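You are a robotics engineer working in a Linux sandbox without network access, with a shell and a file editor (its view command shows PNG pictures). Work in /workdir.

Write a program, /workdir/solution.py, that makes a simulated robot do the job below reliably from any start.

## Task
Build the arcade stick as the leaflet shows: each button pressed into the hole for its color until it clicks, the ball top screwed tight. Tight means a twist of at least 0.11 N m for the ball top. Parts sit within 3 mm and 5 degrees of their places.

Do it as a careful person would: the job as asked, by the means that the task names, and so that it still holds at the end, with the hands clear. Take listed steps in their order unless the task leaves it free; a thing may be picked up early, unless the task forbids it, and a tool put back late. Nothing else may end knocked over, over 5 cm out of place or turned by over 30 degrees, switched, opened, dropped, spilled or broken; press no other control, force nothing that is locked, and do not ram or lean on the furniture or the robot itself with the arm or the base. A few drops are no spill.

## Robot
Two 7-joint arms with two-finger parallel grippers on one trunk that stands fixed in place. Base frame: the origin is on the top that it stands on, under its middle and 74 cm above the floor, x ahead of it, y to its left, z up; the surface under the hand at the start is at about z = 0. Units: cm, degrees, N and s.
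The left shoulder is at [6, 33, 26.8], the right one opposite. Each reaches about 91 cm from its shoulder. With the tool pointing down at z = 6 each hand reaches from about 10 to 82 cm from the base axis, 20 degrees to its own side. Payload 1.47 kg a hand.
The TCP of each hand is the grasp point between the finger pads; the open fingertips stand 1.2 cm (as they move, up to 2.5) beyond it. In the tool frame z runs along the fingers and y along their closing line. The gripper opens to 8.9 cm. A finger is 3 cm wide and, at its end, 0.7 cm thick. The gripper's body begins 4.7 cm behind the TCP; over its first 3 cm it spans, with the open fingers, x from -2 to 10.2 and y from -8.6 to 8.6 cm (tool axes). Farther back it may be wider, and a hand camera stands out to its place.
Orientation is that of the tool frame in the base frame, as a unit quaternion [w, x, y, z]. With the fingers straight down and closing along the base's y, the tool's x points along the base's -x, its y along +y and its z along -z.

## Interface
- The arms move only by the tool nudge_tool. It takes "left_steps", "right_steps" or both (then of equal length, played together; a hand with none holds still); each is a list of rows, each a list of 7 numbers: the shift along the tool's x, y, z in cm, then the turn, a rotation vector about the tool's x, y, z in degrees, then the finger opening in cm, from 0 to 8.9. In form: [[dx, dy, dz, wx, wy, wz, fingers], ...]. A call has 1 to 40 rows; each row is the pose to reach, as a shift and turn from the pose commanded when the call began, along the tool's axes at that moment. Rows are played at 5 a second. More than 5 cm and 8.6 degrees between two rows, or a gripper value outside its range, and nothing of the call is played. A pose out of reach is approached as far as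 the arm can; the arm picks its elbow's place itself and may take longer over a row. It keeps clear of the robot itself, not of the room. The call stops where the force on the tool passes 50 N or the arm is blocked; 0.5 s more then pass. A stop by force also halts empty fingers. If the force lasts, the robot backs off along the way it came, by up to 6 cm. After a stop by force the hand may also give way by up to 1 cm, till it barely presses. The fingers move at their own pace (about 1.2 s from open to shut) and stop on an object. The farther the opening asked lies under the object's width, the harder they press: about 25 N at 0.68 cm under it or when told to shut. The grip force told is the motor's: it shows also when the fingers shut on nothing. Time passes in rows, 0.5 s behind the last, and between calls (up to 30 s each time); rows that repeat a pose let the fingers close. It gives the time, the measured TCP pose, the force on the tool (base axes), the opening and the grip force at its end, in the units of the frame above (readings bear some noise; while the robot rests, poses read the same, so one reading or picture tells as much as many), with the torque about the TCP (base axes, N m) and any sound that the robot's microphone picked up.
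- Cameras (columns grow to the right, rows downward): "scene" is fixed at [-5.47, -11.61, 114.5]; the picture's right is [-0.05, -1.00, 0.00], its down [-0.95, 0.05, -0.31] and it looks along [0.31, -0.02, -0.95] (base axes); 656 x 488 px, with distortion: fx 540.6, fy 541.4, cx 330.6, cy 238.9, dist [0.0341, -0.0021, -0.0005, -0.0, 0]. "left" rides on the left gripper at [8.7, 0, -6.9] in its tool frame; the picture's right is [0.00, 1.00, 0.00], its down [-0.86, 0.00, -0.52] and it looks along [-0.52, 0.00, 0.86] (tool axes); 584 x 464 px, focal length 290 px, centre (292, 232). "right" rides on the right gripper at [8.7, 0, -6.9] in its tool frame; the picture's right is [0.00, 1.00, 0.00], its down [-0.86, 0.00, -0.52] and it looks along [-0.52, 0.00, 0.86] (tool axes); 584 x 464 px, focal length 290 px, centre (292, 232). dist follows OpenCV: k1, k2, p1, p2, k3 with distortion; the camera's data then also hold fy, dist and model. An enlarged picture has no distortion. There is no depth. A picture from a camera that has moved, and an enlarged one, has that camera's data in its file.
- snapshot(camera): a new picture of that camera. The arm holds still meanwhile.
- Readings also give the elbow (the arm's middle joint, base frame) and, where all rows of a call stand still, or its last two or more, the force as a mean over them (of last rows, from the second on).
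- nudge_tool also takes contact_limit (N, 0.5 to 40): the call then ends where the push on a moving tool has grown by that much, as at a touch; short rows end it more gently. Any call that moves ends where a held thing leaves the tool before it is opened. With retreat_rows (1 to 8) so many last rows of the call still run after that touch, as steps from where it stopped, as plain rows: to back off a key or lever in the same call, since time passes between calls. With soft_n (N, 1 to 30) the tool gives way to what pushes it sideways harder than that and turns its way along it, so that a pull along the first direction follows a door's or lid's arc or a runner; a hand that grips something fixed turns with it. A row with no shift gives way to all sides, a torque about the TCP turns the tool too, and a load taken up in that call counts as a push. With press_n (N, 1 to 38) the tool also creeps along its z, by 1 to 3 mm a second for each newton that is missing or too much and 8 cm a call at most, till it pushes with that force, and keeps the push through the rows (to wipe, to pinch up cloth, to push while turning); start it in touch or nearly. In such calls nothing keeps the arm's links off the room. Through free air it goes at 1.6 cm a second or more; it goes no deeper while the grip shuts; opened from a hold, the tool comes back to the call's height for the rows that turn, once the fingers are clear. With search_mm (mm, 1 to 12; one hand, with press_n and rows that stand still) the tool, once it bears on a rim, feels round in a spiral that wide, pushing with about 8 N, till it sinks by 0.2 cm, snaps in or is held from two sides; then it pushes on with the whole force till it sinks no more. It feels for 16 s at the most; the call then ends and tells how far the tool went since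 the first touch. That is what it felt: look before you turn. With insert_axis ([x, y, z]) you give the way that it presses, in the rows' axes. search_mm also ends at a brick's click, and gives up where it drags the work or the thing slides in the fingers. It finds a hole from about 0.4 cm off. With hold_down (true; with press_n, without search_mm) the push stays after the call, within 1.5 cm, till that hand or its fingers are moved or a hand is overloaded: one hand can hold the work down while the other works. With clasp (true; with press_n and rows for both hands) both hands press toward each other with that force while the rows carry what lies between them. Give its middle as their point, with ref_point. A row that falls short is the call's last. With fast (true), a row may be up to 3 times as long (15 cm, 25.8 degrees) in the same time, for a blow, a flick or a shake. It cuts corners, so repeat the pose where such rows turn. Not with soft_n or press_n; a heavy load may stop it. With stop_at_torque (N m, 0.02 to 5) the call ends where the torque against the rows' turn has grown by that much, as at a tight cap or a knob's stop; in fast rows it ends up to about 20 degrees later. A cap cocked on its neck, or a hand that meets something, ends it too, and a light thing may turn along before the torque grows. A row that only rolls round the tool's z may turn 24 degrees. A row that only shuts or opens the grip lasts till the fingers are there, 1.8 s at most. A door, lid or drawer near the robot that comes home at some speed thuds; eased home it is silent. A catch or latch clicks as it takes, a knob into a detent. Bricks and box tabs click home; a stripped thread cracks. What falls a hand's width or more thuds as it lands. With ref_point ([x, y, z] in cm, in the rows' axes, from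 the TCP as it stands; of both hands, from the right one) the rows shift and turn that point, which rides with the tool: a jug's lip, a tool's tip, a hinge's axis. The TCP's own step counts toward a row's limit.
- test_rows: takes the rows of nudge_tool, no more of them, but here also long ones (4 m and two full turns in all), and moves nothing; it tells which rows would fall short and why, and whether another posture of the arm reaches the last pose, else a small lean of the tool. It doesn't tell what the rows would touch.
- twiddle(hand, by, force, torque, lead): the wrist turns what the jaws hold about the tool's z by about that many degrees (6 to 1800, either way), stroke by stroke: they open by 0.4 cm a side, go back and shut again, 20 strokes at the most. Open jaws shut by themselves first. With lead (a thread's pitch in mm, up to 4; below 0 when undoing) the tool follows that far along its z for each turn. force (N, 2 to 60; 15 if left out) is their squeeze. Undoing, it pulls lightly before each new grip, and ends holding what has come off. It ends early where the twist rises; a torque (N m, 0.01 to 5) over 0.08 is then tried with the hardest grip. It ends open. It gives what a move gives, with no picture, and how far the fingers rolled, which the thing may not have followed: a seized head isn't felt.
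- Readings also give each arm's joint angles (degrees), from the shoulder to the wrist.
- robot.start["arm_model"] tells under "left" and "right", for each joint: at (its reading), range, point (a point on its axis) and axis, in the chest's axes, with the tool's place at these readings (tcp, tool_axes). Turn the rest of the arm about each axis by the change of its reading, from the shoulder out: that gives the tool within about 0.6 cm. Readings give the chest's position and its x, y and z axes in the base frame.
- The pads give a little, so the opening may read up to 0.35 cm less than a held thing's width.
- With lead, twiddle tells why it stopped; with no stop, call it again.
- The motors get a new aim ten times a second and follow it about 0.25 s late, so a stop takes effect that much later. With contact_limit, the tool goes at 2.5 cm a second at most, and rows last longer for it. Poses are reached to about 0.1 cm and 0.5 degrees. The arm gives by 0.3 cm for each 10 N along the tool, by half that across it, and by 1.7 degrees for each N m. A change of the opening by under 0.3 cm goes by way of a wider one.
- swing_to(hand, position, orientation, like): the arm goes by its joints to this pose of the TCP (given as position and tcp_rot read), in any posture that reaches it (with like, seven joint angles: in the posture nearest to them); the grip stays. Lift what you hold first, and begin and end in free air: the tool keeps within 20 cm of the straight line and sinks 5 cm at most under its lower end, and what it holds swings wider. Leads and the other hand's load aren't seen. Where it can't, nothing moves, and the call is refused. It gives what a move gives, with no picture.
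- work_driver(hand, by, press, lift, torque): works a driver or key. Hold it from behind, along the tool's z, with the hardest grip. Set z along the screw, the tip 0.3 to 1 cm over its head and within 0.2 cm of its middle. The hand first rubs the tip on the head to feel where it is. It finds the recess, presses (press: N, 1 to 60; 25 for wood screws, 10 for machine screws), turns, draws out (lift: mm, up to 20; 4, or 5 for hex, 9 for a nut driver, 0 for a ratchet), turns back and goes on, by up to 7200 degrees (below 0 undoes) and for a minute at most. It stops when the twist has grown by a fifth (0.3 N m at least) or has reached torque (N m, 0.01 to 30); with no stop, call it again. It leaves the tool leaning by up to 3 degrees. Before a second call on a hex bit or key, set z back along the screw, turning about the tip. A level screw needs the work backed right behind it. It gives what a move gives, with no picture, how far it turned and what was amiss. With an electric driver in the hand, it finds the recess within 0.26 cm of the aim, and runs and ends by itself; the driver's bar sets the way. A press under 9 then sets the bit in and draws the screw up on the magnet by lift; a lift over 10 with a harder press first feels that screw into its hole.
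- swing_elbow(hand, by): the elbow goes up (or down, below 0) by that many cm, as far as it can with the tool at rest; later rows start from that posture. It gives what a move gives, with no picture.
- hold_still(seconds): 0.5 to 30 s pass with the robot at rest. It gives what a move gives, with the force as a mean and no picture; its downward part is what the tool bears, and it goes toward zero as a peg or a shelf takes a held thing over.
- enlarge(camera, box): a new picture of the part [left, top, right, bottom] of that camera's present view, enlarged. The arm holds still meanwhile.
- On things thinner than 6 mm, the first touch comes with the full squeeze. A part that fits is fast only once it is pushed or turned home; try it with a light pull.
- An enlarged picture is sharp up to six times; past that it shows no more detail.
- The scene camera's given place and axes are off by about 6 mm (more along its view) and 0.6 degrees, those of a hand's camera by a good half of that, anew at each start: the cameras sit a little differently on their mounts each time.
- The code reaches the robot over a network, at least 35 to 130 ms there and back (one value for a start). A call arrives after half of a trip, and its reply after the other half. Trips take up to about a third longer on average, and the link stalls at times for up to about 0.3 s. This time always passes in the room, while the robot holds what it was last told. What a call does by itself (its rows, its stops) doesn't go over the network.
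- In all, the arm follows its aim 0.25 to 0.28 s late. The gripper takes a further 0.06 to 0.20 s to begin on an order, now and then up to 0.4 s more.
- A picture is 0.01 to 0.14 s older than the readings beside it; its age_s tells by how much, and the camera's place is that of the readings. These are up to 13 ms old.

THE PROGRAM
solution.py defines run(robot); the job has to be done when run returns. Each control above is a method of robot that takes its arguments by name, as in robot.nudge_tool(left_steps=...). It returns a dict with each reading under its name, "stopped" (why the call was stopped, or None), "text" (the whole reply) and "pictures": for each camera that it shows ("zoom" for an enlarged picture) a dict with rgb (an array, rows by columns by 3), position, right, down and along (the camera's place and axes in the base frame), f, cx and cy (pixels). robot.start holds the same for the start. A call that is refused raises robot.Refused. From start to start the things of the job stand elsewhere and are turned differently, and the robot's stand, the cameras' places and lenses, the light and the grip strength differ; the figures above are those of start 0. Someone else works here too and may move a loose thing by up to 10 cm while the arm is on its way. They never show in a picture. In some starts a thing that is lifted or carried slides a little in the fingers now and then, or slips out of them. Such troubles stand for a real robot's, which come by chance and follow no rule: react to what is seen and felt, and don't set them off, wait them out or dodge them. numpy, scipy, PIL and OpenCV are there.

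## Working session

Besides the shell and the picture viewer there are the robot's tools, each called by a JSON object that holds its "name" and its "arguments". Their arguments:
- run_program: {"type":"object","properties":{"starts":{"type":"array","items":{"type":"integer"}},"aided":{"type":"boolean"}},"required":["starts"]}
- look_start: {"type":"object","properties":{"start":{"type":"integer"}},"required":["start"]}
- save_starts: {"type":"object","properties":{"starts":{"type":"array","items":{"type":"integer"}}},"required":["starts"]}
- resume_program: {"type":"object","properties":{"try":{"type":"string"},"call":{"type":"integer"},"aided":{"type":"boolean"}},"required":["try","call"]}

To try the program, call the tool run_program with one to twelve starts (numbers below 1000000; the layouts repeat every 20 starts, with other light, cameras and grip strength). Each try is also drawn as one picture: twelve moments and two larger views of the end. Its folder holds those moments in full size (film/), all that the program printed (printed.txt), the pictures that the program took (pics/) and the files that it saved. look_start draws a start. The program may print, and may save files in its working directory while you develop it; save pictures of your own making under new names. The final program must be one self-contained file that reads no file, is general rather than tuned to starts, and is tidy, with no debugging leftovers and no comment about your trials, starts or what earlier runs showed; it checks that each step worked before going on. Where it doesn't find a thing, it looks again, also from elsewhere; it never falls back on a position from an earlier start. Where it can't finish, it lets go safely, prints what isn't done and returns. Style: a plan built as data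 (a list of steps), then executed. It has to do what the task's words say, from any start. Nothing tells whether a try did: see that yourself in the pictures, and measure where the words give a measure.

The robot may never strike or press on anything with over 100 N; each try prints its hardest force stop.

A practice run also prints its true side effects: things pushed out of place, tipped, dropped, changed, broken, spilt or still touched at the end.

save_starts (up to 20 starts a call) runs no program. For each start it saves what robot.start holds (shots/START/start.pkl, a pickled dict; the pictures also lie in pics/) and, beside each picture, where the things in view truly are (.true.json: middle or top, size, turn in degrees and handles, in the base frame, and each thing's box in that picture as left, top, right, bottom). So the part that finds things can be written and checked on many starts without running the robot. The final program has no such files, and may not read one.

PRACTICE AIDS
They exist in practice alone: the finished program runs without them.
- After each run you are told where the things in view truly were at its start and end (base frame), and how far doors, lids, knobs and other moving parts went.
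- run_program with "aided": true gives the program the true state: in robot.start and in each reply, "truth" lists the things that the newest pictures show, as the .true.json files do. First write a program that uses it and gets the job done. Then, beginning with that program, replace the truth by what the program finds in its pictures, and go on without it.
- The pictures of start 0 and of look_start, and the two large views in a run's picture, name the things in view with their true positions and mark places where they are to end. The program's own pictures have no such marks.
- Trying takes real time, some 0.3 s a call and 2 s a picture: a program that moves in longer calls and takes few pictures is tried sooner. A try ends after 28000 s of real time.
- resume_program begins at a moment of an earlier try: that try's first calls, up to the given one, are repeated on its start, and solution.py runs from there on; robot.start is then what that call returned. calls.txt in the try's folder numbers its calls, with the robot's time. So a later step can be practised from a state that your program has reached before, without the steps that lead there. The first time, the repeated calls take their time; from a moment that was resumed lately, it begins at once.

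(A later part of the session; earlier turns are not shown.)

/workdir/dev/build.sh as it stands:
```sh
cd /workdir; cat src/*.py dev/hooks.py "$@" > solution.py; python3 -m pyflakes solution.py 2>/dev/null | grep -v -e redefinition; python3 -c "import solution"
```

```bash
cd /workdir && sh dev/build.sh && python -c "import solution" && cat src/b_kin.py src/g_parts.py src/h_room.py
```

```text
# ---------------------------------------------------------------- the robot's shape

CAMERA_AT = np.array([8.7, 0.0, -6.9])
CAMERA_ALONG = unit([-0.5162, 0.0, 0.8564])
FULL_OPEN = 8.9

# Link, two ends and radius, from the shoulder of the right arm with all joints at zero.
LINK_SHAPES = [
    (0, (0, 0, -24), (0, 0, -12), 4.7), (1, (0, 0, -8), (0, 0, 0), 4.9),
    (2, (0, 7, 0), (0, 7, 7), 5.0), (2, (0, 4, 11), (0, 0, 18), 4.6),
    (3, (0, 0, 22), (5.25, -1, 29.3), 4.6), (4, (5.25, -7, 29.3), (-1, -6, 37), 4.4),
    (4, (-2, -3, 41), (-2.5, 0, 45), 4.0), (5, (-2.5, 0, 48), (-2.5, 0, 52), 3.9),
    (5, (-2.5, -3, 55), (-2.5, -6, 59), 3.0), (5, (-2.5, -6.5, 61), (-2.5, -6.5, 63.5), 3.4),
    (6, (-2.5, -1, 63.5), (-10.1, 0, 63.5), 4.3), (6, (-10.1, 0, 66), (-10.1, 0, 70), 4.0)]
TRUNK = np.vstack([chain((0, 0, 0), (0, 0, 4), 5.6), chain((-10, 0, 10.5), (5.5, 0, 10.5), 3.0, 0.7),
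                   chain((0, 0, 11), (-19, 0, 72), 2.2, 1.5)])


def fingertip(gap):
    """How far the fingertips stand beyond the TCP at this opening."""
    return float(np.sqrt(5.5 ** 2 - (gap / 2 - 0.9) ** 2) - 3.0)


@lru_cache
def hand_balls(gap):
    """The gripper with its camera as balls in the tool frame."""
    tip, half = fingertip(gap), gap / 2
    balls = [chain((9.0, 0, -7.0), (9.0, 0, -7.5), 1.9), chain((7.5, 0, -9), (4, 0, -13), 1.0),
             chain((0, 0, -15), (0, 0, -17), 4.4)]
    for s in (-1, 1):
        for x in (-1.15, -0.4, 0.4, 1.15):
            balls.append(chain((x, s * (half + 0.35), tip - 0.35), (x, s * (half + 0.35), tip - 1.0), 0.38, 2))
        for x in (-0.8, 0.8):
            balls.append(chain((x, s * (half + 0.7), tip - 1.7), (x, s * (half + 0.8), tip - 4.5), 0.75, 1.4))
        knuckle = (0, s * (5.0 + 0.22 * gap), -8.3 + 0.22 * gap)
        balls.append(chain((0, s * (half + 1.4), tip - 5.5), knuckle, 1.6))
        balls.append(chain((0, s * 2.3, -8.3), (0, s * 1.6, -12), 3.3))
    return np.vstack(balls)


def ball_gaps(a, b):
    """The least distance between two sets of balls, for each of a batch."""
    squares = (a[..., :3] ** 2).sum(-1)[..., :, None] + (b[..., :3] ** 2).sum(-1)[..., None, :]
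    apart = np.sqrt(np.maximum(squares - 2 * a[..., :3] @ np.swapaxes(b[..., :3], -1, -2), 0))
    return (apart - a[..., :, None, 3] - b[..., None, :, 3]).min((-2, -1))


def placed(balls, position, axes):
    """Balls of the tool frame, carried to a batch of tool poses."""
    centres = balls[:, :3] @ np.swapaxes(axes, -1, -2) + position[..., None, :]
    return np.concatenate([centres, np.broadcast_to(balls[:, 3:], centres.shape[:-1] + (1,))], -1)


class Arm:
    """Kinematics of one arm, for batches of postures."""

    def __init__(self, start, side):
        model, chest = start["arm_model"][side], np.array(start["chest position"])
        self.mirror = -1 if side == "left" else 1
        self.limits = np.array(model["range"])
        self.axis, self.point = unit(model["axis"]), np.array(model["point"]) + chest
        rot, shift = (a[0] for a in self.links(-np.array([model["at"]])))
        self.axis = np.einsum("kij,kj->ki", rot[:7], self.axis)
        self.point = np.einsum("kij,kj->ki", rot[:7], self.point) + shift[:7]
        self.tcp = rot[7] @ (np.array(model["tcp"]) + chest) + shift[7]
        self.tool = rot[7] @ np.array(model["tool_axes"]).T
        self.shoulder = self.point[0]
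        shapes = [(link, chain(a, b, radius)) for link, a, b, radius in LINK_SHAPES]
        self.link_of = np.concatenate([np.full(len(balls), link) for link, balls in shapes])
        self.balls = np.vstack([balls for _, balls in shapes]) * [1, self.mirror, 1, 1] + [*self.shoulder, 0]

    def links(self, q):
        rot, shift = np.tile(np.eye(3), (len(q), 8, 1, 1)), np.zeros((len(q), 8, 3))
        for k in range(7):
            rot[:, k + 1] = rot[:, k] @ turn(q[:, k, None] * self.axis[k])
            shift[:, k + 1] = shift[:, k] + (rot[:, k] - rot[:, k + 1]) @ self.point[k]
        return rot, shift

    def poses(self, q):
        rot, shift = self.links(q)
        return rot[:, 7] @ self.tcp + shift[:, 7], rot[:, 7] @ self.tool

    def body(self, q):
        rot, shift = self.links(q)
        centres = np.einsum("nkij,kj->nki", rot[:, self.link_of], self.balls[:, :3]) + shift[:, self.link_of]
        return np.concatenate([centres, np.broadcast_to(self.balls[:, 3:], centres.shape[:2] + (1,))], -1)

    def seeds(self, position, axes, swivel):
        """Elbow-up postures close to the given tool poses."""
        wrist = position - 24.7 * axes[:, :, 2] - self.shoulder
        towards = np.arctan2(wrist[:, 1], wrist[:, 0])
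        out, up = np.maximum(np.hypot(wrist[:, 0], wrist[:, 1]) - 7.6, 8), wrist[:, 2]
        reach = np.clip(np.hypot(out, up), 15, 63)
        q2 = 80 - np.degrees(np.arctan2(up, out) + np.arccos((reach ** 2 - 346) / (59.6 * reach)))
        q4 = 203 - np.degrees(np.arccos((2120 - reach ** 2) / 2092))
        camera = np.arctan2(axes[:, 1, 0], axes[:, 0, 0])
        zero = np.zeros(len(position))
        return np.c_[self.mirror * np.degrees(towards), q2, zero + swivel, q4, zero, 180 - q2 - q4,
                     self.mirror * np.degrees(towards - camera)]

    def solve(self, position, axes, q):
        """Postures for tool poses, with the third joint kept as in q; and whether each is good."""
        q, free = np.array(q, float), [0, 1, 3, 4, 5, 6]
        for _ in range(14):
            rot, shift = self.links(q)
            tcp = rot[:, 7] @ self.tcp + shift[:, 7]
            twist = np.radians(rotvec(axes @ np.swapaxes(rot[:, 7] @ self.tool, 1, 2)))
            error = np.c_[position - tcp, 20 * twist]
            if np.abs(error).max() < 1e-3:
                break
            axis = np.einsum("nkij,kj->nki", rot[:, free], self.axis[free])
            point = np.einsum("nkij,kj->nki", rot[:, free], self.point[free]) + shift[:, free]
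            jac = np.concatenate([np.cross(axis, tcp[:, None] - point), 20 * axis], -1)
            step = np.linalg.solve(jac @ np.swapaxes(jac, 1, 2) + 0.5 * np.eye(6), jac @ error[..., None])[..., 0]
            q[:, free] += np.degrees(step / np.maximum(1, np.abs(step).max(1, keepdims=True) / 0.5))
        q[:, [0, 4, 6]] = (q[:, [0, 4, 6]] + 180) % 360 - 180
        within = ((q > self.limits[:, 0] + 3) & (q < self.limits[:, 1] - 3)).all(1)
        return q, within & (np.linalg.norm(error, axis=1) < 0.1)

    def self_clearance(self, q, hand):
        """The room between the arm's far end, the arm's root and the trunk."""
        body, gripper = self.body(q), placed(hand[hand[:, 3] > 0.5], *self.poses(q))
        far = np.concatenate([body[:, self.link_of >= 5], gripper], 1)
        return np.minimum.reduce([ball_gaps(far, body[:, self.link_of <= 2]),
                                  ball_gaps(gripper, body[:, np.isin(self.link_of, (3, 4))]),
                                  ball_gaps(np.concatenate([body[:, self.link_of >= 2], gripper], 1), TRUNK)])



# ---------------------------------------------------------------- the loose parts

@dataclass(frozen=True)
class Kind:
    """A round part. Heights count from its middle, along its axis."""
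    name: str
    profile: tuple          # (height, radius) of its corners, from the foot up
    bores: tuple            # (height, radius) of the mouths of its bore
    grip: float             # the height at which the pads bear
    bites: tuple            # how far the fingertips may reach past that, the best first
    steepest: float = 180   # the most that it is sought to lean
    reversible: bool = False
    sphere: float = 0.0     # the radius of a ball, whose profile is only its foot

    @cached_property
    def foot(self):
        return -self.profile[0][0]

    @cached_property
    def width(self):
        return 2 * max(self.sphere, *(radius for _, radius in self.profile))

    @cached_property
    def drums(self):
        """(from, to, radius) of cylinders that enclose it."""
        steps = [(a[0], b[0], max(a[1], b[1])) for a, b in zip(self.profile, self.profile[1:]) if b[0] > a[0]]
        runs = [list(run) for _, run in itertools.groupby(steps, key=lambda step: step[2])]
        return [(run[0][0], *run[-1][1:]) for run in runs] or [(-self.foot, self.sphere, self.sphere)]

    @cached_property
    def rims(self):
        return joined([circle(height * UP, UP, radius, int(20 + 18 * radius))
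                       for height, radius in self.profile + self.bores if radius])

    def contains(self, points):
        z, r = points[..., 2], np.hypot(points[..., 0], points[..., 1])
        if self.sphere:
            return (np.hypot(z, r) < self.sphere - 0.01) & (z > 0.01 - self.foot)
        return r < np.interp(z, *zip(*self.profile), left=0, right=0) - 0.01

    def contour(self, eye):
        """Where the part's round sides turn away from an eye in its own frame."""
        if self.sphere:
            ratio = self.sphere / np.linalg.norm(eye)
            points, tangents = circle(eye * ratio ** 2, unit(eye), self.sphere * np.sqrt(1 - ratio ** 2), 72)
            return [(points[points[:, 2] > -self.foot], tangents[points[:, 2] > -self.foot])]
        lines = []
        for (low, radius), (high, upper), side in itertools.product(self.profile, self.profile, (-1, 1)):
            if radius == upper < np.hypot(*eye[:2]) and high > low + 0.25:
                foot = radius * heading(bearing(eye) + side * np.degrees(np.arccos(radius / np.hypot(*eye[:2]))))
                lines.append(polyline([foot + low * UP, foot + high * UP], 0.15))
        return lines

    def outline(self, view, frame):
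        """The edges of the part that a view can see."""
        eye = frame.into(view.position)
        points, tangents = joined([self.rims] + self.contour(eye))
        rays = points[:, None] + unit(eye - points)[:, None] * np.geomspace(0.04, 3.5, 16)[:, None]
        seen = ~self.contains(rays).any(1)
        return frame.out(points[seen]), tangents[seen] @ frame.axes.T

    def lowest(self, axis):
        """How far it reaches below its middle with this axis."""
        if self.sphere and axis[2] < self.foot / self.sphere:
            return self.sphere
        return max(radius * np.hypot(*axis[:2]) - height * axis[2] for height, radius in self.profile)


def button(name, body, plunger_top):
    flange, plunger = body + 0.205, body - 0.275
    return Kind(name, ((-1.4, body - 0.2), (-1.1, body), (0.6, body), (0.6, flange), (0.91, flange), (1.03, flange - 0.11),
                       (1.03, plunger), (plunger_top, plunger), (1.4, 0)), (), 0.76, (0.9, 0.6, 0.3, 0.0))


BIG, SMALL = button("big button", 1.467, 1.3), button("small button", 1.167, 1.27)
WASHER = Kind("dust washer", ((-0.1, 1.9), (0.1, 1.9)), ((-0.1, 0.5), (0.1, 0.5)), 0.0, (0.6, 0.3, -0.1), 50, True)
COVER = Kind("shaft cover", ((-1.3, 0.695), (1.3, 0.695)), ((-1.3, 0.5), (1.3, 0.5)), 0.4, (0.8, 0.5, 0.35), 90, True)
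BALL = Kind("ball top", ((-1.6, 0.69),), ((-1.6, 0.33),), 0.0, (0.9, 0.55), 0, sphere=1.745)
KINDS = {"teal": [BIG], "orange": [BIG], "yellow": [BIG], "purple": [BIG], "green": [SMALL],
         "red": [SMALL, COVER, BALL], "white": [SMALL, WASHER]}


def hole_kind(hole):
    return SMALL if HOLE_RADII[hole] < SMALL.width / 2 else BIG


def upright_to(axis):
    return np.column_stack([*across(axis), axis])


def all_directions(count):
    z = np.linspace(1, -1, count)
    return np.array([np.sqrt(1 - h * h) * heading(137.508 * k) + h * UP for k, h in enumerate(z)])


RESTING_AXES = [UP, -UP] + [unit(heading(yaw) + 0.1 * UP) for yaw in range(0, 360, 4)]


def fit_part(view, kind, middle, axes, roam, slack=(1.5, 1.5, 1.5, 25, 25, 25), along=np.eye(3)):
    """The frame that fits best, starting from these axes and within roam (cm) of the middle; and its share of edges."""
    starts = []
    for _, frame in best_shifts(view, kind.outline, [Frame(middle, upright_to(axis)) for axis in axes], roam):
        if len(starts) < 4 and all(angle(frame.axes[:, 2], other.axes[:, 2]) > 15 for other in starts):
            starts.append(frame)
    slack = [*slack[:3], 1e-3, 1e-3, 1e-3] if kind.sphere else slack
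    schedules = [np.maximum(np.array(reaches) * view.scale(middle), 2.5)
                 for reaches in ((0.25, 0.18, 0.12, 0.08, 0.08), (0.1, 0.08, 0.08, 0.08))]
    return max((fit_frame([view], kind.outline, frame, slack, reaches, along)
                for frame in starts for reaches in schedules), key=lambda fit: fit[1])


def shade_of(view, kind, frame):
    """The tint of a part in a view."""
    pixels = view.project(kind.outline(view, frame)[0])
    inner = (pixels + pixels.mean(0)) / 2
    return np.median(tint(view.pick(view.logs, np.vstack([inner, (pixels + inner) / 2]))), 0)


def recognise(view, kinds, middle):
    """The kind and frame of the part near this point, and the share of its outline that is seen."""
    fits = [(kind, *fit_part(view, kind, middle, [axis for axis in axes if angle(axis, UP) <= kind.steepest], 1.0))
            for kind in kinds for axes in (RESTING_AXES, all_directions(400))]
    fits = [(kind, frame, share) for kind, frame, share in fits
            if frame.origin[2] - kind.lowest(frame.axes[:, 2]) > -0.4 and np.linalg.norm(frame.origin - middle) < 3.5]
    return max(fits, key=lambda fit: fit[2], default=(None, None, 0.0))


def bore_of(view, centre):
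    """The axis of the ball top whose bore shows darkest against the flat round it, and that contrast."""
    (height, radius), = BALL.bores
    axes = all_directions(20000)
    axes = axes[(unit(view.position - centre - height * axes) * axes).sum(1) < -0.12]
    first = unit(np.cross(axes, view.position - centre))[:, None]
    phase = np.radians(np.arange(0, 360, 30))[:, None]
    outward = np.cos(phase) * first + np.sin(phase) * np.cross(axes[:, None], first)
    mouths = centre + np.multiply.outer(height + np.linspace(-0.04, 0.04, 5), axes)[:, :, None]
    inner, outer = (view.pick(view.logs[..., 0], view.project(mouths + share * radius * outward)) for share in (0.6, 1.5))
    contrast = np.percentile(outer - inner, 15, axis=-1).max(0)
    return unit(axes[contrast >= 0.8 * contrast.max()].sum(0)) if contrast.max() > 0 else UP, contrast.max()


@dataclass(eq=False)
class Part:
    """A loose part, or a spot of colour that may be one."""
    colour: str
    frame: Frame
    width: float
    kind: Kind = None
    trust: float = 1.0
    doubts: int = 0
    stray: bool = False     # it is not where it lay at first

    def drums(self):
        kind = self.kind
        if kind is None:
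            return [(self.frame.origin, UP, self.width / 2 + 0.2, 2.0)]
        return [(self.frame.out(UP * (low + high) / 2), self.frame.axes[:, 2], radius, (high - low) / 2)
                for low, high, radius in kind.drums]


# ---------------------------------------------------------------- what stands on the table

PEGS = np.array([(0, -6.5, 1.6), (6.5, -6.5, 1.6), (6.5, 0, 1.6)])


def solid(frame, faces):
    """A convex body from faces (normal, point) of a frame."""
    normals, points = (np.array(part, float) for part in zip(*faces))
    normals = unit(normals) @ frame.axes.T
    return normals, (normals * frame.out(points)).sum(1)


def slab(frame, half, top):
    return solid(frame, [(UP, top * UP)] + [(s * e, s * e * np.r_[half, 0]) for s in (-1, 1) for e in np.eye(3)[:2]])


class Room:
    """The things on the table, as far as they are known."""

    def __init__(self, bases):
        self.bases, self.case, self.leaflet = bases, None, None
        self.boards, self.parts, self.fitted = [], [], {}
        self.bare = np.zeros(GRID.shape[:2])

    def solids(self):
        if self.case is None:
            return [slab(Frame(np.array([60.0, 0, 0]), np.eye(3)), (35, 80), 28)]
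        ridge, rear = on_page(0, PAGE_HEIGHT), np.array([LEAFLET_DEPTH, 0, 0])
        easel = [((-PAGE_UP[2], 0, PAGE_UP[0]), ridge), ((ridge[2], 0, rear[0] - ridge[0]), ridge), (UP, ridge),
                 ((-1, 0, 0), (0, 0, 0)), ((0, 1, 0), (0, PAGE_HALF, 0)), ((0, -1, 0), (0, -PAGE_HALF, 0))]
        return [slab(self.case, CASE_HALF, PANEL), solid(self.leaflet, easel),
                *(slab(board, (10, 10), BOARD) for board in self.boards)]

    def fitted_parts(self):
        return [replace(part, frame=self.case.carry(part.frame)) for part in self.fitted.values()]

    def drums(self, but=None):
        """Cylinders as (middle, axis, radius, half height)."""
        drums = [(np.r_[base[:2], 0], UP, 6.3, 1.5) for base in self.bases]
        if self.case is not None:
            drums.append((self.case.out(SHAFT), UP, 0.45, SHAFT_TOP - PANEL))
            drums += [(peg, UP, 0.6, 0.7) for board in self.boards if self.case.into(board.origin)[1] > 0
                      for peg in board.out(PEGS)]
        loose = [part for part in self.parts if part is not but and (part.kind or part.frame.origin[2] < PANEL)]
        return drums + [drum for part in loose + self.fitted_parts() for drum in part.drums()]

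    def distance(self, points, but=None):
        """From each point to the nearest hard thing."""
        flat = points.reshape(-1, 3)
        least = np.min([flat[:, 2]] + [(flat @ normals.T - offsets).max(1) for normals, offsets in self.solids()], 0)
        low = np.flatnonzero(flat[:, 2] < 18)
        for middle, axis, radius, half in self.drums(but):
            offset = flat[low] - middle
            along = offset @ axis
            aside = np.sqrt(np.maximum(np.einsum("ij,ij->i", offset, offset) - along ** 2, 0)) - radius
            along = np.abs(along) - half
            gap = np.hypot(np.maximum(aside, 0), np.maximum(along, 0)) + np.minimum(np.maximum(aside, along), 0)
            least[low] = np.minimum(least[low], gap)
        return least.reshape(points.shape[:-1])

    def clearance(self, balls, but=None):
        return (self.distance(balls[..., :3], but) - balls[..., 3]).min(-1)

    def bare_around(self, points):
        """How far the bare wood reaches round each point."""
        cells = np.clip(np.rint((points[..., :2] - GRID[0, 0]) / CELL), 0, np.array(self.bare.shape) - 1).astype(int)
        return self.bare[cells[..., 0], cells[..., 1]]

    def floor(self, point):
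        levels = [(self.case, CASE_HALF, PANEL)] + [(board, 10, BOARD) for board in self.boards]
        return max([0.0] + [top for frame, half, top in levels if (np.abs(frame.into(point)[:2]) < half).all()])

    def resting_places(self, near):
        """Level, bare places with their costs, the best ones near a point."""
        others = np.array([drum[0][:2] for drum in self.drums()])
        places = []
        for x, y in GRID[::8, ::8].reshape(-1, 2):
            point = np.array([x, y, 0.0])
            space = min(self.bare_around(point), np.linalg.norm(others - point[:2], axis=1).min() - 1.5)
            from_robot = min(np.linalg.norm((point - base)[:2]) for base in self.bases)
            if space > 3.5 and from_robot > 18 and len({self.floor(p) for p in circle(point, UP, 3.2, 8)[0]}) == 1:
                cost = np.linalg.norm(point - near) / 20 + max(7 - space, 0) / 2 + max(25 - from_robot, 0) / 4
                places.append((cost, point + UP * self.floor(point)))
        best = []
        for cost, point in sorted(places, key=lambda place: place[0]):
            if len(best) < 10 and all(np.linalg.norm(point - other) > 6 for _, other in best):
                best.append((cost, point))
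        return best

    def hides(self, eye, points):
        """Which points lie behind the case or the leaflet."""
        steps = np.linspace(0.01, 1, 60)[:, None] ** 2
        ways = points[..., None, :] + steps * (np.asarray(eye) - points)[..., None, :]
        return np.any([((ways @ normals.T - offsets).max(-1) < 0).any(-1) for normals, offsets in self.solids()[:2]], 0)

    def furnish(self, views):
        """Finds the boards and the bare wood."""
        places = outline_places(views, BOARD_OUTLINE, 0.02, bearing(self.case.axes[:, 0]) + np.arange(-45, 45), 12)
        wood = from_above(views, 0, lambda view: view.share("wood"))[..., 0] > 0.3
        wood |= ndimage.binary_closing(wood, iterations=int(2 / CELL))
        self.bare, self.boards = ndimage.distance_transform_edt(np.pad(wood[1:-1, 1:-1], 1)) * CELL, []
        for frame, score in places:
            spots = frame.out(rectangle(8, 8, 0, 2)[0])
            taken = any(np.linalg.norm(frame.origin - board.origin) < 19 for board in self.boards)
            if score > 0.3 and len(self.boards) < 2 and not taken and (self.bare_around(spots) > 0).mean() > 0.7 \
                    and (np.abs(self.case.into(spots)[:, :2]) > CASE_HALF).any(1).all():
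                self.boards.append(frame)

    def spots(self, view):
        """The patches of colour in a view that may be loose parts."""
        found = []
        for colour in KINDS:
            mask = cv2.morphologyEx(view.share(colour).astype(np.uint8) * view.open_view, cv2.MORPH_CLOSE, np.ones((3, 3)))
            contours = cv2.findContours(mask, cv2.RETR_LIST, cv2.CHAIN_APPROX_NONE)[0]
            found += [self.spot(view, colour, cv2.convexHull(contour)) for contour in contours
                      if cv2.contourArea(contour, True) < -6]
        return [part for part in found if part]

    def spot(self, view, colour, hull):
        pixel = np.array(cv2.minAreaRect(hull)[0])
        middle = next(point for level in (PANEL, BOARD, 0.0) for point in [view.on_level(pixel, level + 1.4)]
                      if self.floor(point) >= level)
        rim = view.ray(hull[:, 0]) * np.linalg.norm(middle - view.position) @ np.column_stack(across(view.ray(pixel)))
        short, long = np.sort(cv2.minAreaRect(rim.astype(np.float32))[1]) + 1 / view.scale(middle)
        known = [(base, 8.0) for base in self.bases] + [(part.frame.origin, 1.8) for part in self.fitted_parts()]
        if short < 0.9 or not 1.2 < long < min(5.2, 3 * short) or self.hides(view.position, middle) \
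                or any(np.linalg.norm((middle - point)[:2]) < radius for point, radius in known):
            return None
        within = cv2.fillConvexPoly(np.zeros_like(view.colours), hull, 1)
        filled = (view.colours[within > 0] == COLOURS.index(colour)).mean()
        around = view.colours[cv2.dilate(within, None, iterations=int(0.5 * view.scale(middle))) > 0]
        leading = COLOURS[np.bincount(around, minlength=len(COLOURS))[:len(HUES) + (colour == "white")].argmax()]
        on_table = (self.bare_around(circle(middle, UP, 3.0, 12)[0]) > 0).mean() > 0.3
        if filled > (0.7 if colour == "white" else 0.4) and leading == colour and (on_table or middle[2] > PANEL):
            return Part(colour, Frame(middle, np.eye(3)), float(np.sqrt(short * long)), trust=0.0)
        return None

    def notice(self, views):
        """Adds the parts that these views show, and forgets those in whose place they show bare wood."""
        for spot in (spot for view in views for spot in self.spots(view)):
            part = next((part for part in self.parts if part.colour == spot.colour
                         and np.linalg.norm(part.frame.origin - spot.frame.origin) < 2.2), spot)
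            if part is spot:
                self.parts.append(part)
            part.trust += 1
            if part.kind is None:
                part.frame.origin = part.frame.origin + (spot.frame.origin - part.frame.origin) / max(part.trust, 1)
                part.width += (spot.width - part.width) / max(part.trust, 1)
        for view, part in itertools.product(views, self.parts):
            middle = part.frame.origin
            if view.shows(middle, 8) and not self.hides(view.position, middle):
                around = view.project(circle(middle, unit(view.position - middle), 0.5, 12)[0])
                if (view.pick(view.colours, around) == COLOURS.index("wood")).all():
                    part.trust -= 1.5
        self.parts = [part for part in self.parts if part.trust > 0]
        for part in self.parts:
            part.trust = min(part.trust, 3.0)
```

{"name": "run_program", "arguments": {"starts": [10,0,1,16], "aided": true}}

```text
start 10: the program ran to its end; ended at 1013 s after 644 calls; force stops 0; side effects: none; picture: runs/015_start10/film.png
truly, at the start (base frame, cm): arcade stick case middle [31.5, -10.0, 4.7], turned -90.0 degrees; dust washer middle [31.5, 11.5, 1.9], turned -90.0 degrees; shaft cover middle [52.1, 18.8, 1.3], turned 72.0 degrees; ball top middle [45.4, 15.9, 1.7], turned 11.0 degrees; big teal button middle [11.2, -42.6, 1.4], turned -88.0 degrees; big orange button middle [21.1, -54.7, 1.4], turned 138.0 degrees; big yellow button middle [40.4, -51.9, 1.4], turned -150.0 degrees; big purple button middle [15.7, -28.5, 1.4], turned -115.0 degrees; big yellow button middle [57.3, -40.1, 1.4], turned -35.0 degrees; big purple button middle [37.3, -42.9, 2.3], turned 47.0 degrees; big teal button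 middle [24.6, -44.0, 2.3], turned -158.0 degrees; big orange button middle [17.2, -19.7, 1.4], turned -122.0 degrees; small white button middle [24.1, 31.2, 1.4], turned -53.0 degrees; small red button middle [17.8, 23.4, 1.4], turned -132.0 degrees; small green button middle [10.4, 5.9, 1.4], turned 31.0 degrees; small white button middle [16.1, -10.6, 1.4], turned -10.0 degrees
truly, at the end (base frame, cm): arcade stick case middle [31.5, -10.0, 4.7], turned -90.0 degrees; dust washer middle [30.3, -1.5, 5.7], turned 177.0 degrees; shaft cover middle [30.3, -1.5, 7.1], turned -52.0 degrees; ball top middle [30.3, -1.5, 10.0], turned 33.0 degrees; big teal button middle [29.0, -17.2, 5.0], turned -34.0 degrees; big orange button middle [33.2, -13.3, 5.0], turned -87.0 degrees; big yellow button middle [33.2, -17.2, 5.0], turned -87.0 degrees; big purple button middle [29.0, -13.3, 5.0], turned 169.0 degrees; big yellow button middle [27.7, -9.4, 5.0], turned -5.0 degrees; big purple button middle [32.6, -21.1, 5.0], turned 107.0 degrees; big teal button middle [31.9, -9.4, 5.0], turned -24.0 degrees; big orange button middle [28.4, -21.1, 5.0], turned -11.0 degrees; small white button middle [38.2, -9.4, 5.0], turned 131.0 degrees; small red button middle [38.2, -13.3, 5.0], turned 154.0 degrees; small green button middle [38.2, -17.2, 5.0], turned 104.0 degrees; small white button middle [38.2, -21.1, 5.0], turned -72.0 degrees

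start 0: the program ran to its end; ended at 1110 s after 700 calls; force stops 0; side effects: none; picture: runs/015_start0/film.png
truly, at the start (base frame, cm): arcade stick case middle [26.5, -15.0, 4.7], turned -90.0 degrees; dust washer middle [26.5, 6.5, 1.9], turned -90.0 degrees; shaft cover middle [5.9, 14.5, 1.3], turned 58.0 degrees; ball top middle [26.0, 26.4, 1.7], turned 122.0 degrees; big teal button middle [45.7, -43.5, 1.4], turned 111.0 degrees; big orange button middle [32.3, -43.4, 2.3], turned 36.0 degrees; big yellow button middle [30.8, -56.5, 1.4], turned -75.0 degrees; big purple button middle [38.2, -43.1, 1.4], turned -116.0 degrees; big yellow button middle [25.3, -47.9, 2.3], turned -46.0 degrees; big purple button middle [39.0, -59.4, 1.4], turned -97.0 degrees; big teal button middle [7.1, -44.9, 1.4], turned -65.0 degrees; big orange button middle [24.6, -58.8, 1.4], turned -106.0 degrees; small white button middle [38.6, 2.3, 1.3], turned -117.0 degrees; small red button middle [39.4, -2.8, 1.4], turned -77.0 degrees; small green button middle [19.0, 29.8, 1.4], turned 147.0 degrees; small white button middle [38.5, 13.6, 1.4], turned 125.0 degrees
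truly, at the end (base frame, cm): arcade stick case middle [26.5, -15.0, 4.7], turned -90.0 degrees; dust washer middle [25.3, -6.5, 5.7], turned -137.0 degrees; shaft cover middle [25.3, -6.6, 7.1], turned -103.0 degrees; ball top middle [25.3, -6.5, 10.0], turned -65.0 degrees; big teal button middle [26.9, -14.4, 5.0], turned 96.0 degrees; big orange button middle [28.2, -18.3, 5.0], turned 153.0 degrees; big yellow button middle [22.7, -14.4, 5.0], turned -149.0 degrees; big purple button middle [24.0, -18.3, 5.0], turned 33.0 degrees; big yellow button middle [28.2, -22.2, 5.0], turned 49.0 degrees; big purple button middle [27.6, -26.1, 5.0], turned -8.0 degrees; big teal button middle [24.0, -22.2, 5.0], turned 57.0 degrees; big orange button middle [23.4, -26.1, 5.0], turned -47.0 degrees; small white button middle [33.2, -14.4, 5.0], turned 161.0 degrees; small red button middle [33.2, -18.3, 5.0], turned -95.0 degrees; small green button middle [33.2, -22.2, 5.0], turned 55.0 degrees; small white button middle [33.2, -26.1, 5.0], turned 20.0 degrees

start 1: the program ran to its end; ended at 1154 s after 729 calls; force stops 0; side effects: none; picture: runs/015_start1/film.png
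truly, at the start (base frame, cm): arcade stick case middle [26.5, -15.0, 4.7], turned -90.0 degrees; dust washer middle [26.5, 6.5, 1.9], turned -90.0 degrees; shaft cover middle [38.3, 12.7, 0.7], turned -91.0 degrees; ball top middle [12.4, 1.5, 1.7], turned -155.0 degrees; big teal button middle [26.5, -43.0, 2.3], turned -90.0 degrees; big orange button middle [8.8, -24.6, 1.4], turned -124.0 degrees; big yellow button middle [36.2, -54.4, 1.8], turned 35.0 degrees; big purple button middle [42.6, -55.6, 1.4], turned -142.0 degrees; big yellow button middle [38.0, -45.9, 1.8], turned 98.0 degrees; big purple button middle [8.1, -58.0, 1.4], turned 165.0 degrees; big teal button middle [8.4, -44.7, 1.4], turned 146.0 degrees; big orange button middle [27.8, -56.1, 1.6], turned 176.0 degrees; small white button middle [8.4, 11.2, 1.4], turned -96.0 degrees; small red button middle [26.5, 13.0, 2.3], turned -90.0 degrees; small green button middle [12.8, -6.3, 1.4], turned -144.0 degrees; small white button middle [41.8, 18.2, 1.4], turned 99.0 degrees
truly, at the end (base frame, cm): arcade stick case middle [26.5, -15.0, 4.7], turned -90.0 degrees; dust washer middle [25.3, -6.5, 5.7], turned 148.0 degrees; shaft cover middle [25.3, -6.5, 7.1], turned 68.0 degrees; ball top middle [25.3, -6.5, 10.0], turned 97.0 degrees; big teal button middle [24.0, -22.2, 5.0], turned -11.0 degrees; big orange button middle [23.4, -26.1, 5.0], turned -94.0 degrees; big yellow button middle [28.2, -22.2, 5.0], turned -162.0 degrees; big purple button middle [27.6, -26.1, 5.0], turned -63.0 degrees; big yellow button middle [22.7, -14.4, 5.0], turned 72.0 degrees; big purple button middle [24.0, -18.3, 5.0], turned -176.0 degrees; big teal button middle [26.9, -14.4, 5.0], turned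 119.0 degrees; big orange button middle [28.2, -18.3, 5.0], turned -120.0 degrees; small white button middle [33.2, -14.4, 5.0], turned 130.0 degrees; small red button middle [33.2, -18.3, 5.0], turned -134.0 degrees; small green button middle [33.2, -22.2, 5.0], turned -4.0 degrees; small white button middle [33.2, -26.1, 5.0], turned 63.0 degrees

start 16: the program ran to its end; ended at 1000 s after 654 calls; force stops 0; side effects: none; picture: runs/015_start16/film.png
truly, at the start (base frame, cm): arcade stick case middle [31.5, 20.0, 4.7], turned -90.0 degrees; dust washer middle [32.3, 43.3, 1.9], turned -88.0 degrees; shaft cover middle [42.7, 36.9, 1.3], turned 24.0 degrees; ball top middle [52.2, 47.7, 1.7], turned 69.0 degrees; big yellow button middle [43.9, -5.3, 1.4], turned 177.0 degrees; big purple button middle [35.1, -14.7, 2.3], turned -6.0 degrees; big purple button middle [41.5, -22.5, 1.4], turned -2.0 degrees; big teal button middle [59.3, -9.5, 1.4], turned 122.0 degrees; big orange button middle [37.1, -1.9, 2.3], turned 19.0 degrees; small white button middle [15.2, 57.9, 1.4], turned -51.0 degrees; small red button middle [14.8, 38.2, 1.4], turned -116.0 degrees; small green button middle [17.4, 21.9, 1.4], turned 53.0 degrees; small white button middle [15.8, 50.3, 1.4], turned -25.0 degrees; leaflet middle [58.2, 17.2, 13.3], turned -89.0 degrees; big button board middle [31.5, -8.0, 0.5], turned -90.0 degrees; stick parts board middle [32.1, 49.8, 1.2], turned -88.0 degrees
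truly, at the end (base frame, cm): arcade stick case middle [31.5, 20.0, 4.7], turned -90.0 degrees; dust washer middle [30.3, 28.5, 5.7], turned 122.0 degrees; shaft cover middle [30.2, 28.5, 7.1], turned 18.0 degrees; ball top middle [30.2, 28.5, 10.0], turned -128.0 degrees; big teal button middle [31.9, 20.6, 5.0], turned 5.0 degrees; big orange button middle [28.4, 8.9, 5.0], turned -176.0 degrees; big yellow button middle [27.7, 20.6, 5.0], turned 103.0 degrees; big purple button middle [29.0, 16.7, 5.0], turned -25.0 degrees; big yellow button middle [33.2, 12.8, 5.0], turned 71.0 degrees; big purple button middle [32.6, 8.9, 5.0], turned -140.0 degrees; big teal button middle [29.0, 12.8, 5.0], turned -124.0 degrees; big orange button middle [33.2, 16.7, 5.0], turned 5.0 degrees; small white button middle [38.2, 20.6, 5.0], turned -11.0 degrees; small red button middle [38.2, 16.7, 5.0], turned -56.0 degrees; small green button middle [38.2, 12.8, 5.0], turned 38.0 degrees; small white button middle [38.2, 8.9, 5.0], turned 10.0 degrees
```

```bash
cd /workdir && for s in 10 0 1 16; do echo "== $s"; cat runs/015_start$s/printed.txt | head -20; grep -E '!|refused|gone|round|down|END|test|twiddle|bore|seat' runs/015_start$s/log.txt | cut -c1-220; done
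```

```text
== 10
495/366   down [ 32.4 -31.2   0.9] 0 lean -30 [ 0.02 -0.01 -0.03] 
572/422   down [ 32.4 -31.2   0.9] 0 lean -28 [-0.05 -0.04 -0.03] 
633/472   ! the fingers could not lift it 
727/544   seat [ 0.02 -0.03 -0.03] 0.83 tilt 0 ERR [-0.03 -0.05 -0.06] dust washer T0 #63
735/548   gone red [ 18.08 -21.19   1.4 ] 
777/580   seat [ 0.02 -0.01  0.05] 0.88 tilt 1 ERR [-0.09 -0.09  0.01] shaft cover T0 #68
787/589   bore 61 1 0.97 [-0.96  0.12 -0.24] 0.08 tilt 61 ERR [-0.03  0.02 -0.15] ball top T0 #70
791/593   bore 75 91 1.0 [-0.93 -0.26 -0.26] 0.13 tilt 75 ERR [-0.05  0.04 -0.14] ball top T0 #71
799/598   bore 74 -179 0.99 [ 0.31 -0.95 -0.11] 0.03 tilt 74 ERR [ 0.1   0.09 -0.07] ball top T0 #72
810/604   bore 74 -89 0.97 [-0.93  0.3  -0.22] 0.08 tilt 74 ERR [-0.02 -0.07 -0.13] ball top T0 #73
815/609   bore 9 -86 1.0 [-0.78 -0.51 -0.37] 0.01 tilt 9 ERR [-0.04 -0.05 -0.08] ball top T0 #74
904/633   twiddle None [30.32 -1.46 11.79] 1020.0 None 
967/634   twiddle None [30.35 -1.49 11.55] 900.0 None 
1002/635     call twiddle the twist at the wrist rose to the torque asked for None 
1002/635   twiddle the twist at the wrist rose to the torque asked for [30.34 -1.52 11.5 ] 234.0 None 
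1008/641   seat [-0.    0.02 -0.02] 0.93 tilt 0 ERR [ 0.02 -0.   -0.02] ball top T0 #78
1013/644 END real 1493 cpu 103 
== 0
116/68   down [22.8 14.4  0.9] 22 lean 68 [ 0.01 -0.    0.05] 
172/117   ! it has moved 
178/122   gone red [39.4  -2.66  1.41] 
184/129     refused swing_to it found no way there; nothing moved 
269/192   down [22.8 14.4  0.9] 0 lean -20 [0.   0.02 0.03] 
632/476   down [ 32.4 -38.4   0.9] 0 lean -30 [ 0.02 -0.    0.  ] 
720/535   down [ 32.4 -38.4   0.9] 0 lean 0 [0.01 0.02 0.04] 
768/566     refused swing_to it found no way there; nothing moved 
769/568     refused swing_to it found no way there; nothing moved 
815/606   seat [-0.03  0.02 -0.  ] 0.85 tilt 0 ERR [-0.05 -0.05  0.02] dust washer T0 #69
863/639   seat [ 0.02 -0.   -0.05] 0.79 tilt 0 ERR [ 0.    0.21 -0.06] shaft cover T0 #74
878/648   bore 74 0 0.96 [-0.31  0.91  0.28] 0.07 tilt 74 ERR [-0.   -0.06 -0.1 ] ball top T0 #76
882/652   bore 74 90 1.0 [-0.9 -0.3 -0.3] 0.06 tilt 74 ERR [-0.03 -0.02 -0.12] ball top T0 #77
891/657   bore 74 -150 0.97 [-0.16  0.94  0.32] 0.03 tilt 73 ERR [ 0.06  0.12 -0.13] ball top T0 #78
901/662   bore 74 -90 0.97 [-0.33  0.93  0.15] 0.04 tilt 74 ERR [-0.01 -0.01 -0.14] ball top T0 #79
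905/666   bore 9 -91 1.0 [ 0.75  0.65 -0.12] 0.0 tilt 9 ERR [-0.04  0.02 -0.26] ball top T0 #80
999/690   twiddle None [25.28 -6.52 11.81] 950.0 None 
1064/691   twiddle None [25.26 -6.53 11.6 ] 940.0 None 
1100/692     call twiddle the twist at the wrist rose to the torque asked for None 
1100/692   twiddle the twist at the wrist rose to the torque asked for [25.28 -6.48 11.51] 284.0 None 
1106/698   seat [-0.    0.01  0.01] 0.99 tilt 0 ERR [-0.02  0.11 -0.01] ball top T0 #84
1110/700 END real 1597 cpu 117 
== 1
90/52   ! it has moved 
311/216   down [ 32.4 -38.4   0.9] 0 lean -30 [ 0.08 -0.05 -0.01] 
378/268     refused swing_to it found no way there; nothing moved 
392/278   down [39.6 24.   0. ] 6 lean 54 [ 0.06 -0.1  -0.08] 
688/499   down [22.8 14.4  0.9] 0 lean -31 [ 0.04 -0.01 -0.05] 
710/517     refused swing_to it found no way there; nothing moved 
711/519     refused swing_to it found no way there; nothing moved 
790/580   seat [-0.02  0.01 -0.  ] 0.85 tilt 0 ERR [0.02 0.02 0.  ] dust washer T0 #68
824/604   down [ 32.4 -38.4   0.9] 45 lean 15 [ 0.   -0.11 -0.08] 
857/625     refused swing_to it found no way there; nothing moved 
865/632   down [27.6 19.2  0.9] 168 lean 78 [0.1  0.04 1.38] 
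917/668   seat [ 0.02  0.06 -0.06] 0.82 tilt 0 ERR [ 0.05  0.04 -0.06] shaft cover T0 #79
925/676   bore 61 0 0.97 [-0.8  0.6  0.1] 0.05 tilt 61 ERR [ 0.04  0.01 -0.12] ball top T0 #81
929/680   bore 74 45 1.0 [-1.   -0.02 -0.09] 0.08 tilt 74 ERR [ 0.04  0.02 -0.14] ball top T0 #82
935/684   bore 9 -178 1.0 [-0.84  0.37 -0.38] 0.01 tilt 9 ERR [ 0.05 -0.   -0.27] ball top T0 #83
940/688   bore 35 -89 0.99 [-0.36 -0.36 -0.86] 0.07 tilt 35 ERR [ 0.02  0.09 -0.24] ball top T0 #84
945/693   bore 9 -119 1.0 [-0.78  0.59 -0.22] 0.01 tilt 9 ERR [ 0.04  0.05 -0.24] ball top T0 #85
1044/718   twiddle None [25.28 -6.53 11.76] 1040.0 None 
1107/719   twiddle None [25.3  -6.51 11.52] 900.0 None 
1142/720     call twiddle the twist at the wrist rose to the torque asked for None 
1142/720   twiddle the twist at the wrist rose to the torque asked for [25.29 -6.51 11.47] 221.0 None 
1148/726   seat [-0.01  0.01 -0.  ] 0.99 tilt 0 ERR [ 0.03  0.03 -0.02] ball top T0 #89
1154/729 END real 1662 cpu 117 
== 16
165/98   down [27.6 50.4  0.9] 0 lean -30 [-0.01  0.01  0.17] 
416/309   ! it has moved 
664/512   seat [0.01 0.01 0.  ] 0.78 tilt 0 ERR [ 0.   -0.09  0.01] dust washer T0 #60
720/555   seat [-0.01  0.01 -0.01] 0.76 tilt 0 ERR [ 0.   -0.06 -0.01] shaft cover T0 #67
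735/565   bore 47 1 0.93 [-0.82  0.11  0.57] 0.4 tilt 47 ERR [ 0.06 -0.05 -0.08] ball top T55 #69
762/582     refused swing_to it found no way there; nothing moved 
763/584     refused swing_to it found no way there; nothing moved 
770/591   down [25.2 -2.4  0.9] 0 lean 30 [0.03 0.01 0.03] 
784/603   bore 73 1 0.99 [-0.94  0.27 -0.23] 0.05 tilt 73 ERR [-0.   -0.07 -0.13] ball top T0 #73
789/607   bore 60 90 1.0 [ 0.92 -0.38  0.12] 0.03 tilt 60 ERR [ 0.04 -0.08 -0.12] ball top T0 #74
794/611   bore 47 -164 0.99 [ 0.87 -0.46  0.15] 0.01 tilt 47 ERR [-0.02 -0.08 -0.12] ball top T0 #75
798/616   bore 60 -89 1.0 [-0.52 -0.08 -0.85] 0.01 tilt 60 ERR [ 0.01 -0.18 -0.15] ball top T0 #76
802/620   bore 8 -115 1.0 [-0.59 -0.65 -0.48] 0.02 tilt 8 ERR [ 0.03 -0.06 -0.21] ball top T0 #77
890/644   twiddle None [30.18 28.51 11.75] 1030.0 None 
954/645   twiddle None [30.2  28.6  11.52] 900.0 None 
990/646     call twiddle the twist at the wrist rose to the torque asked for None 
990/646   twiddle the twist at the wrist rose to the torque asked for [30.2  28.51 11.53] 249.0 None 
995/652   seat [ 0.   -0.    0.01] 1.0 tilt 0 ERR [ 0.06 -0.04  0.01] ball top T0 #81
1000/654 END real 1512 cpu 92 
```

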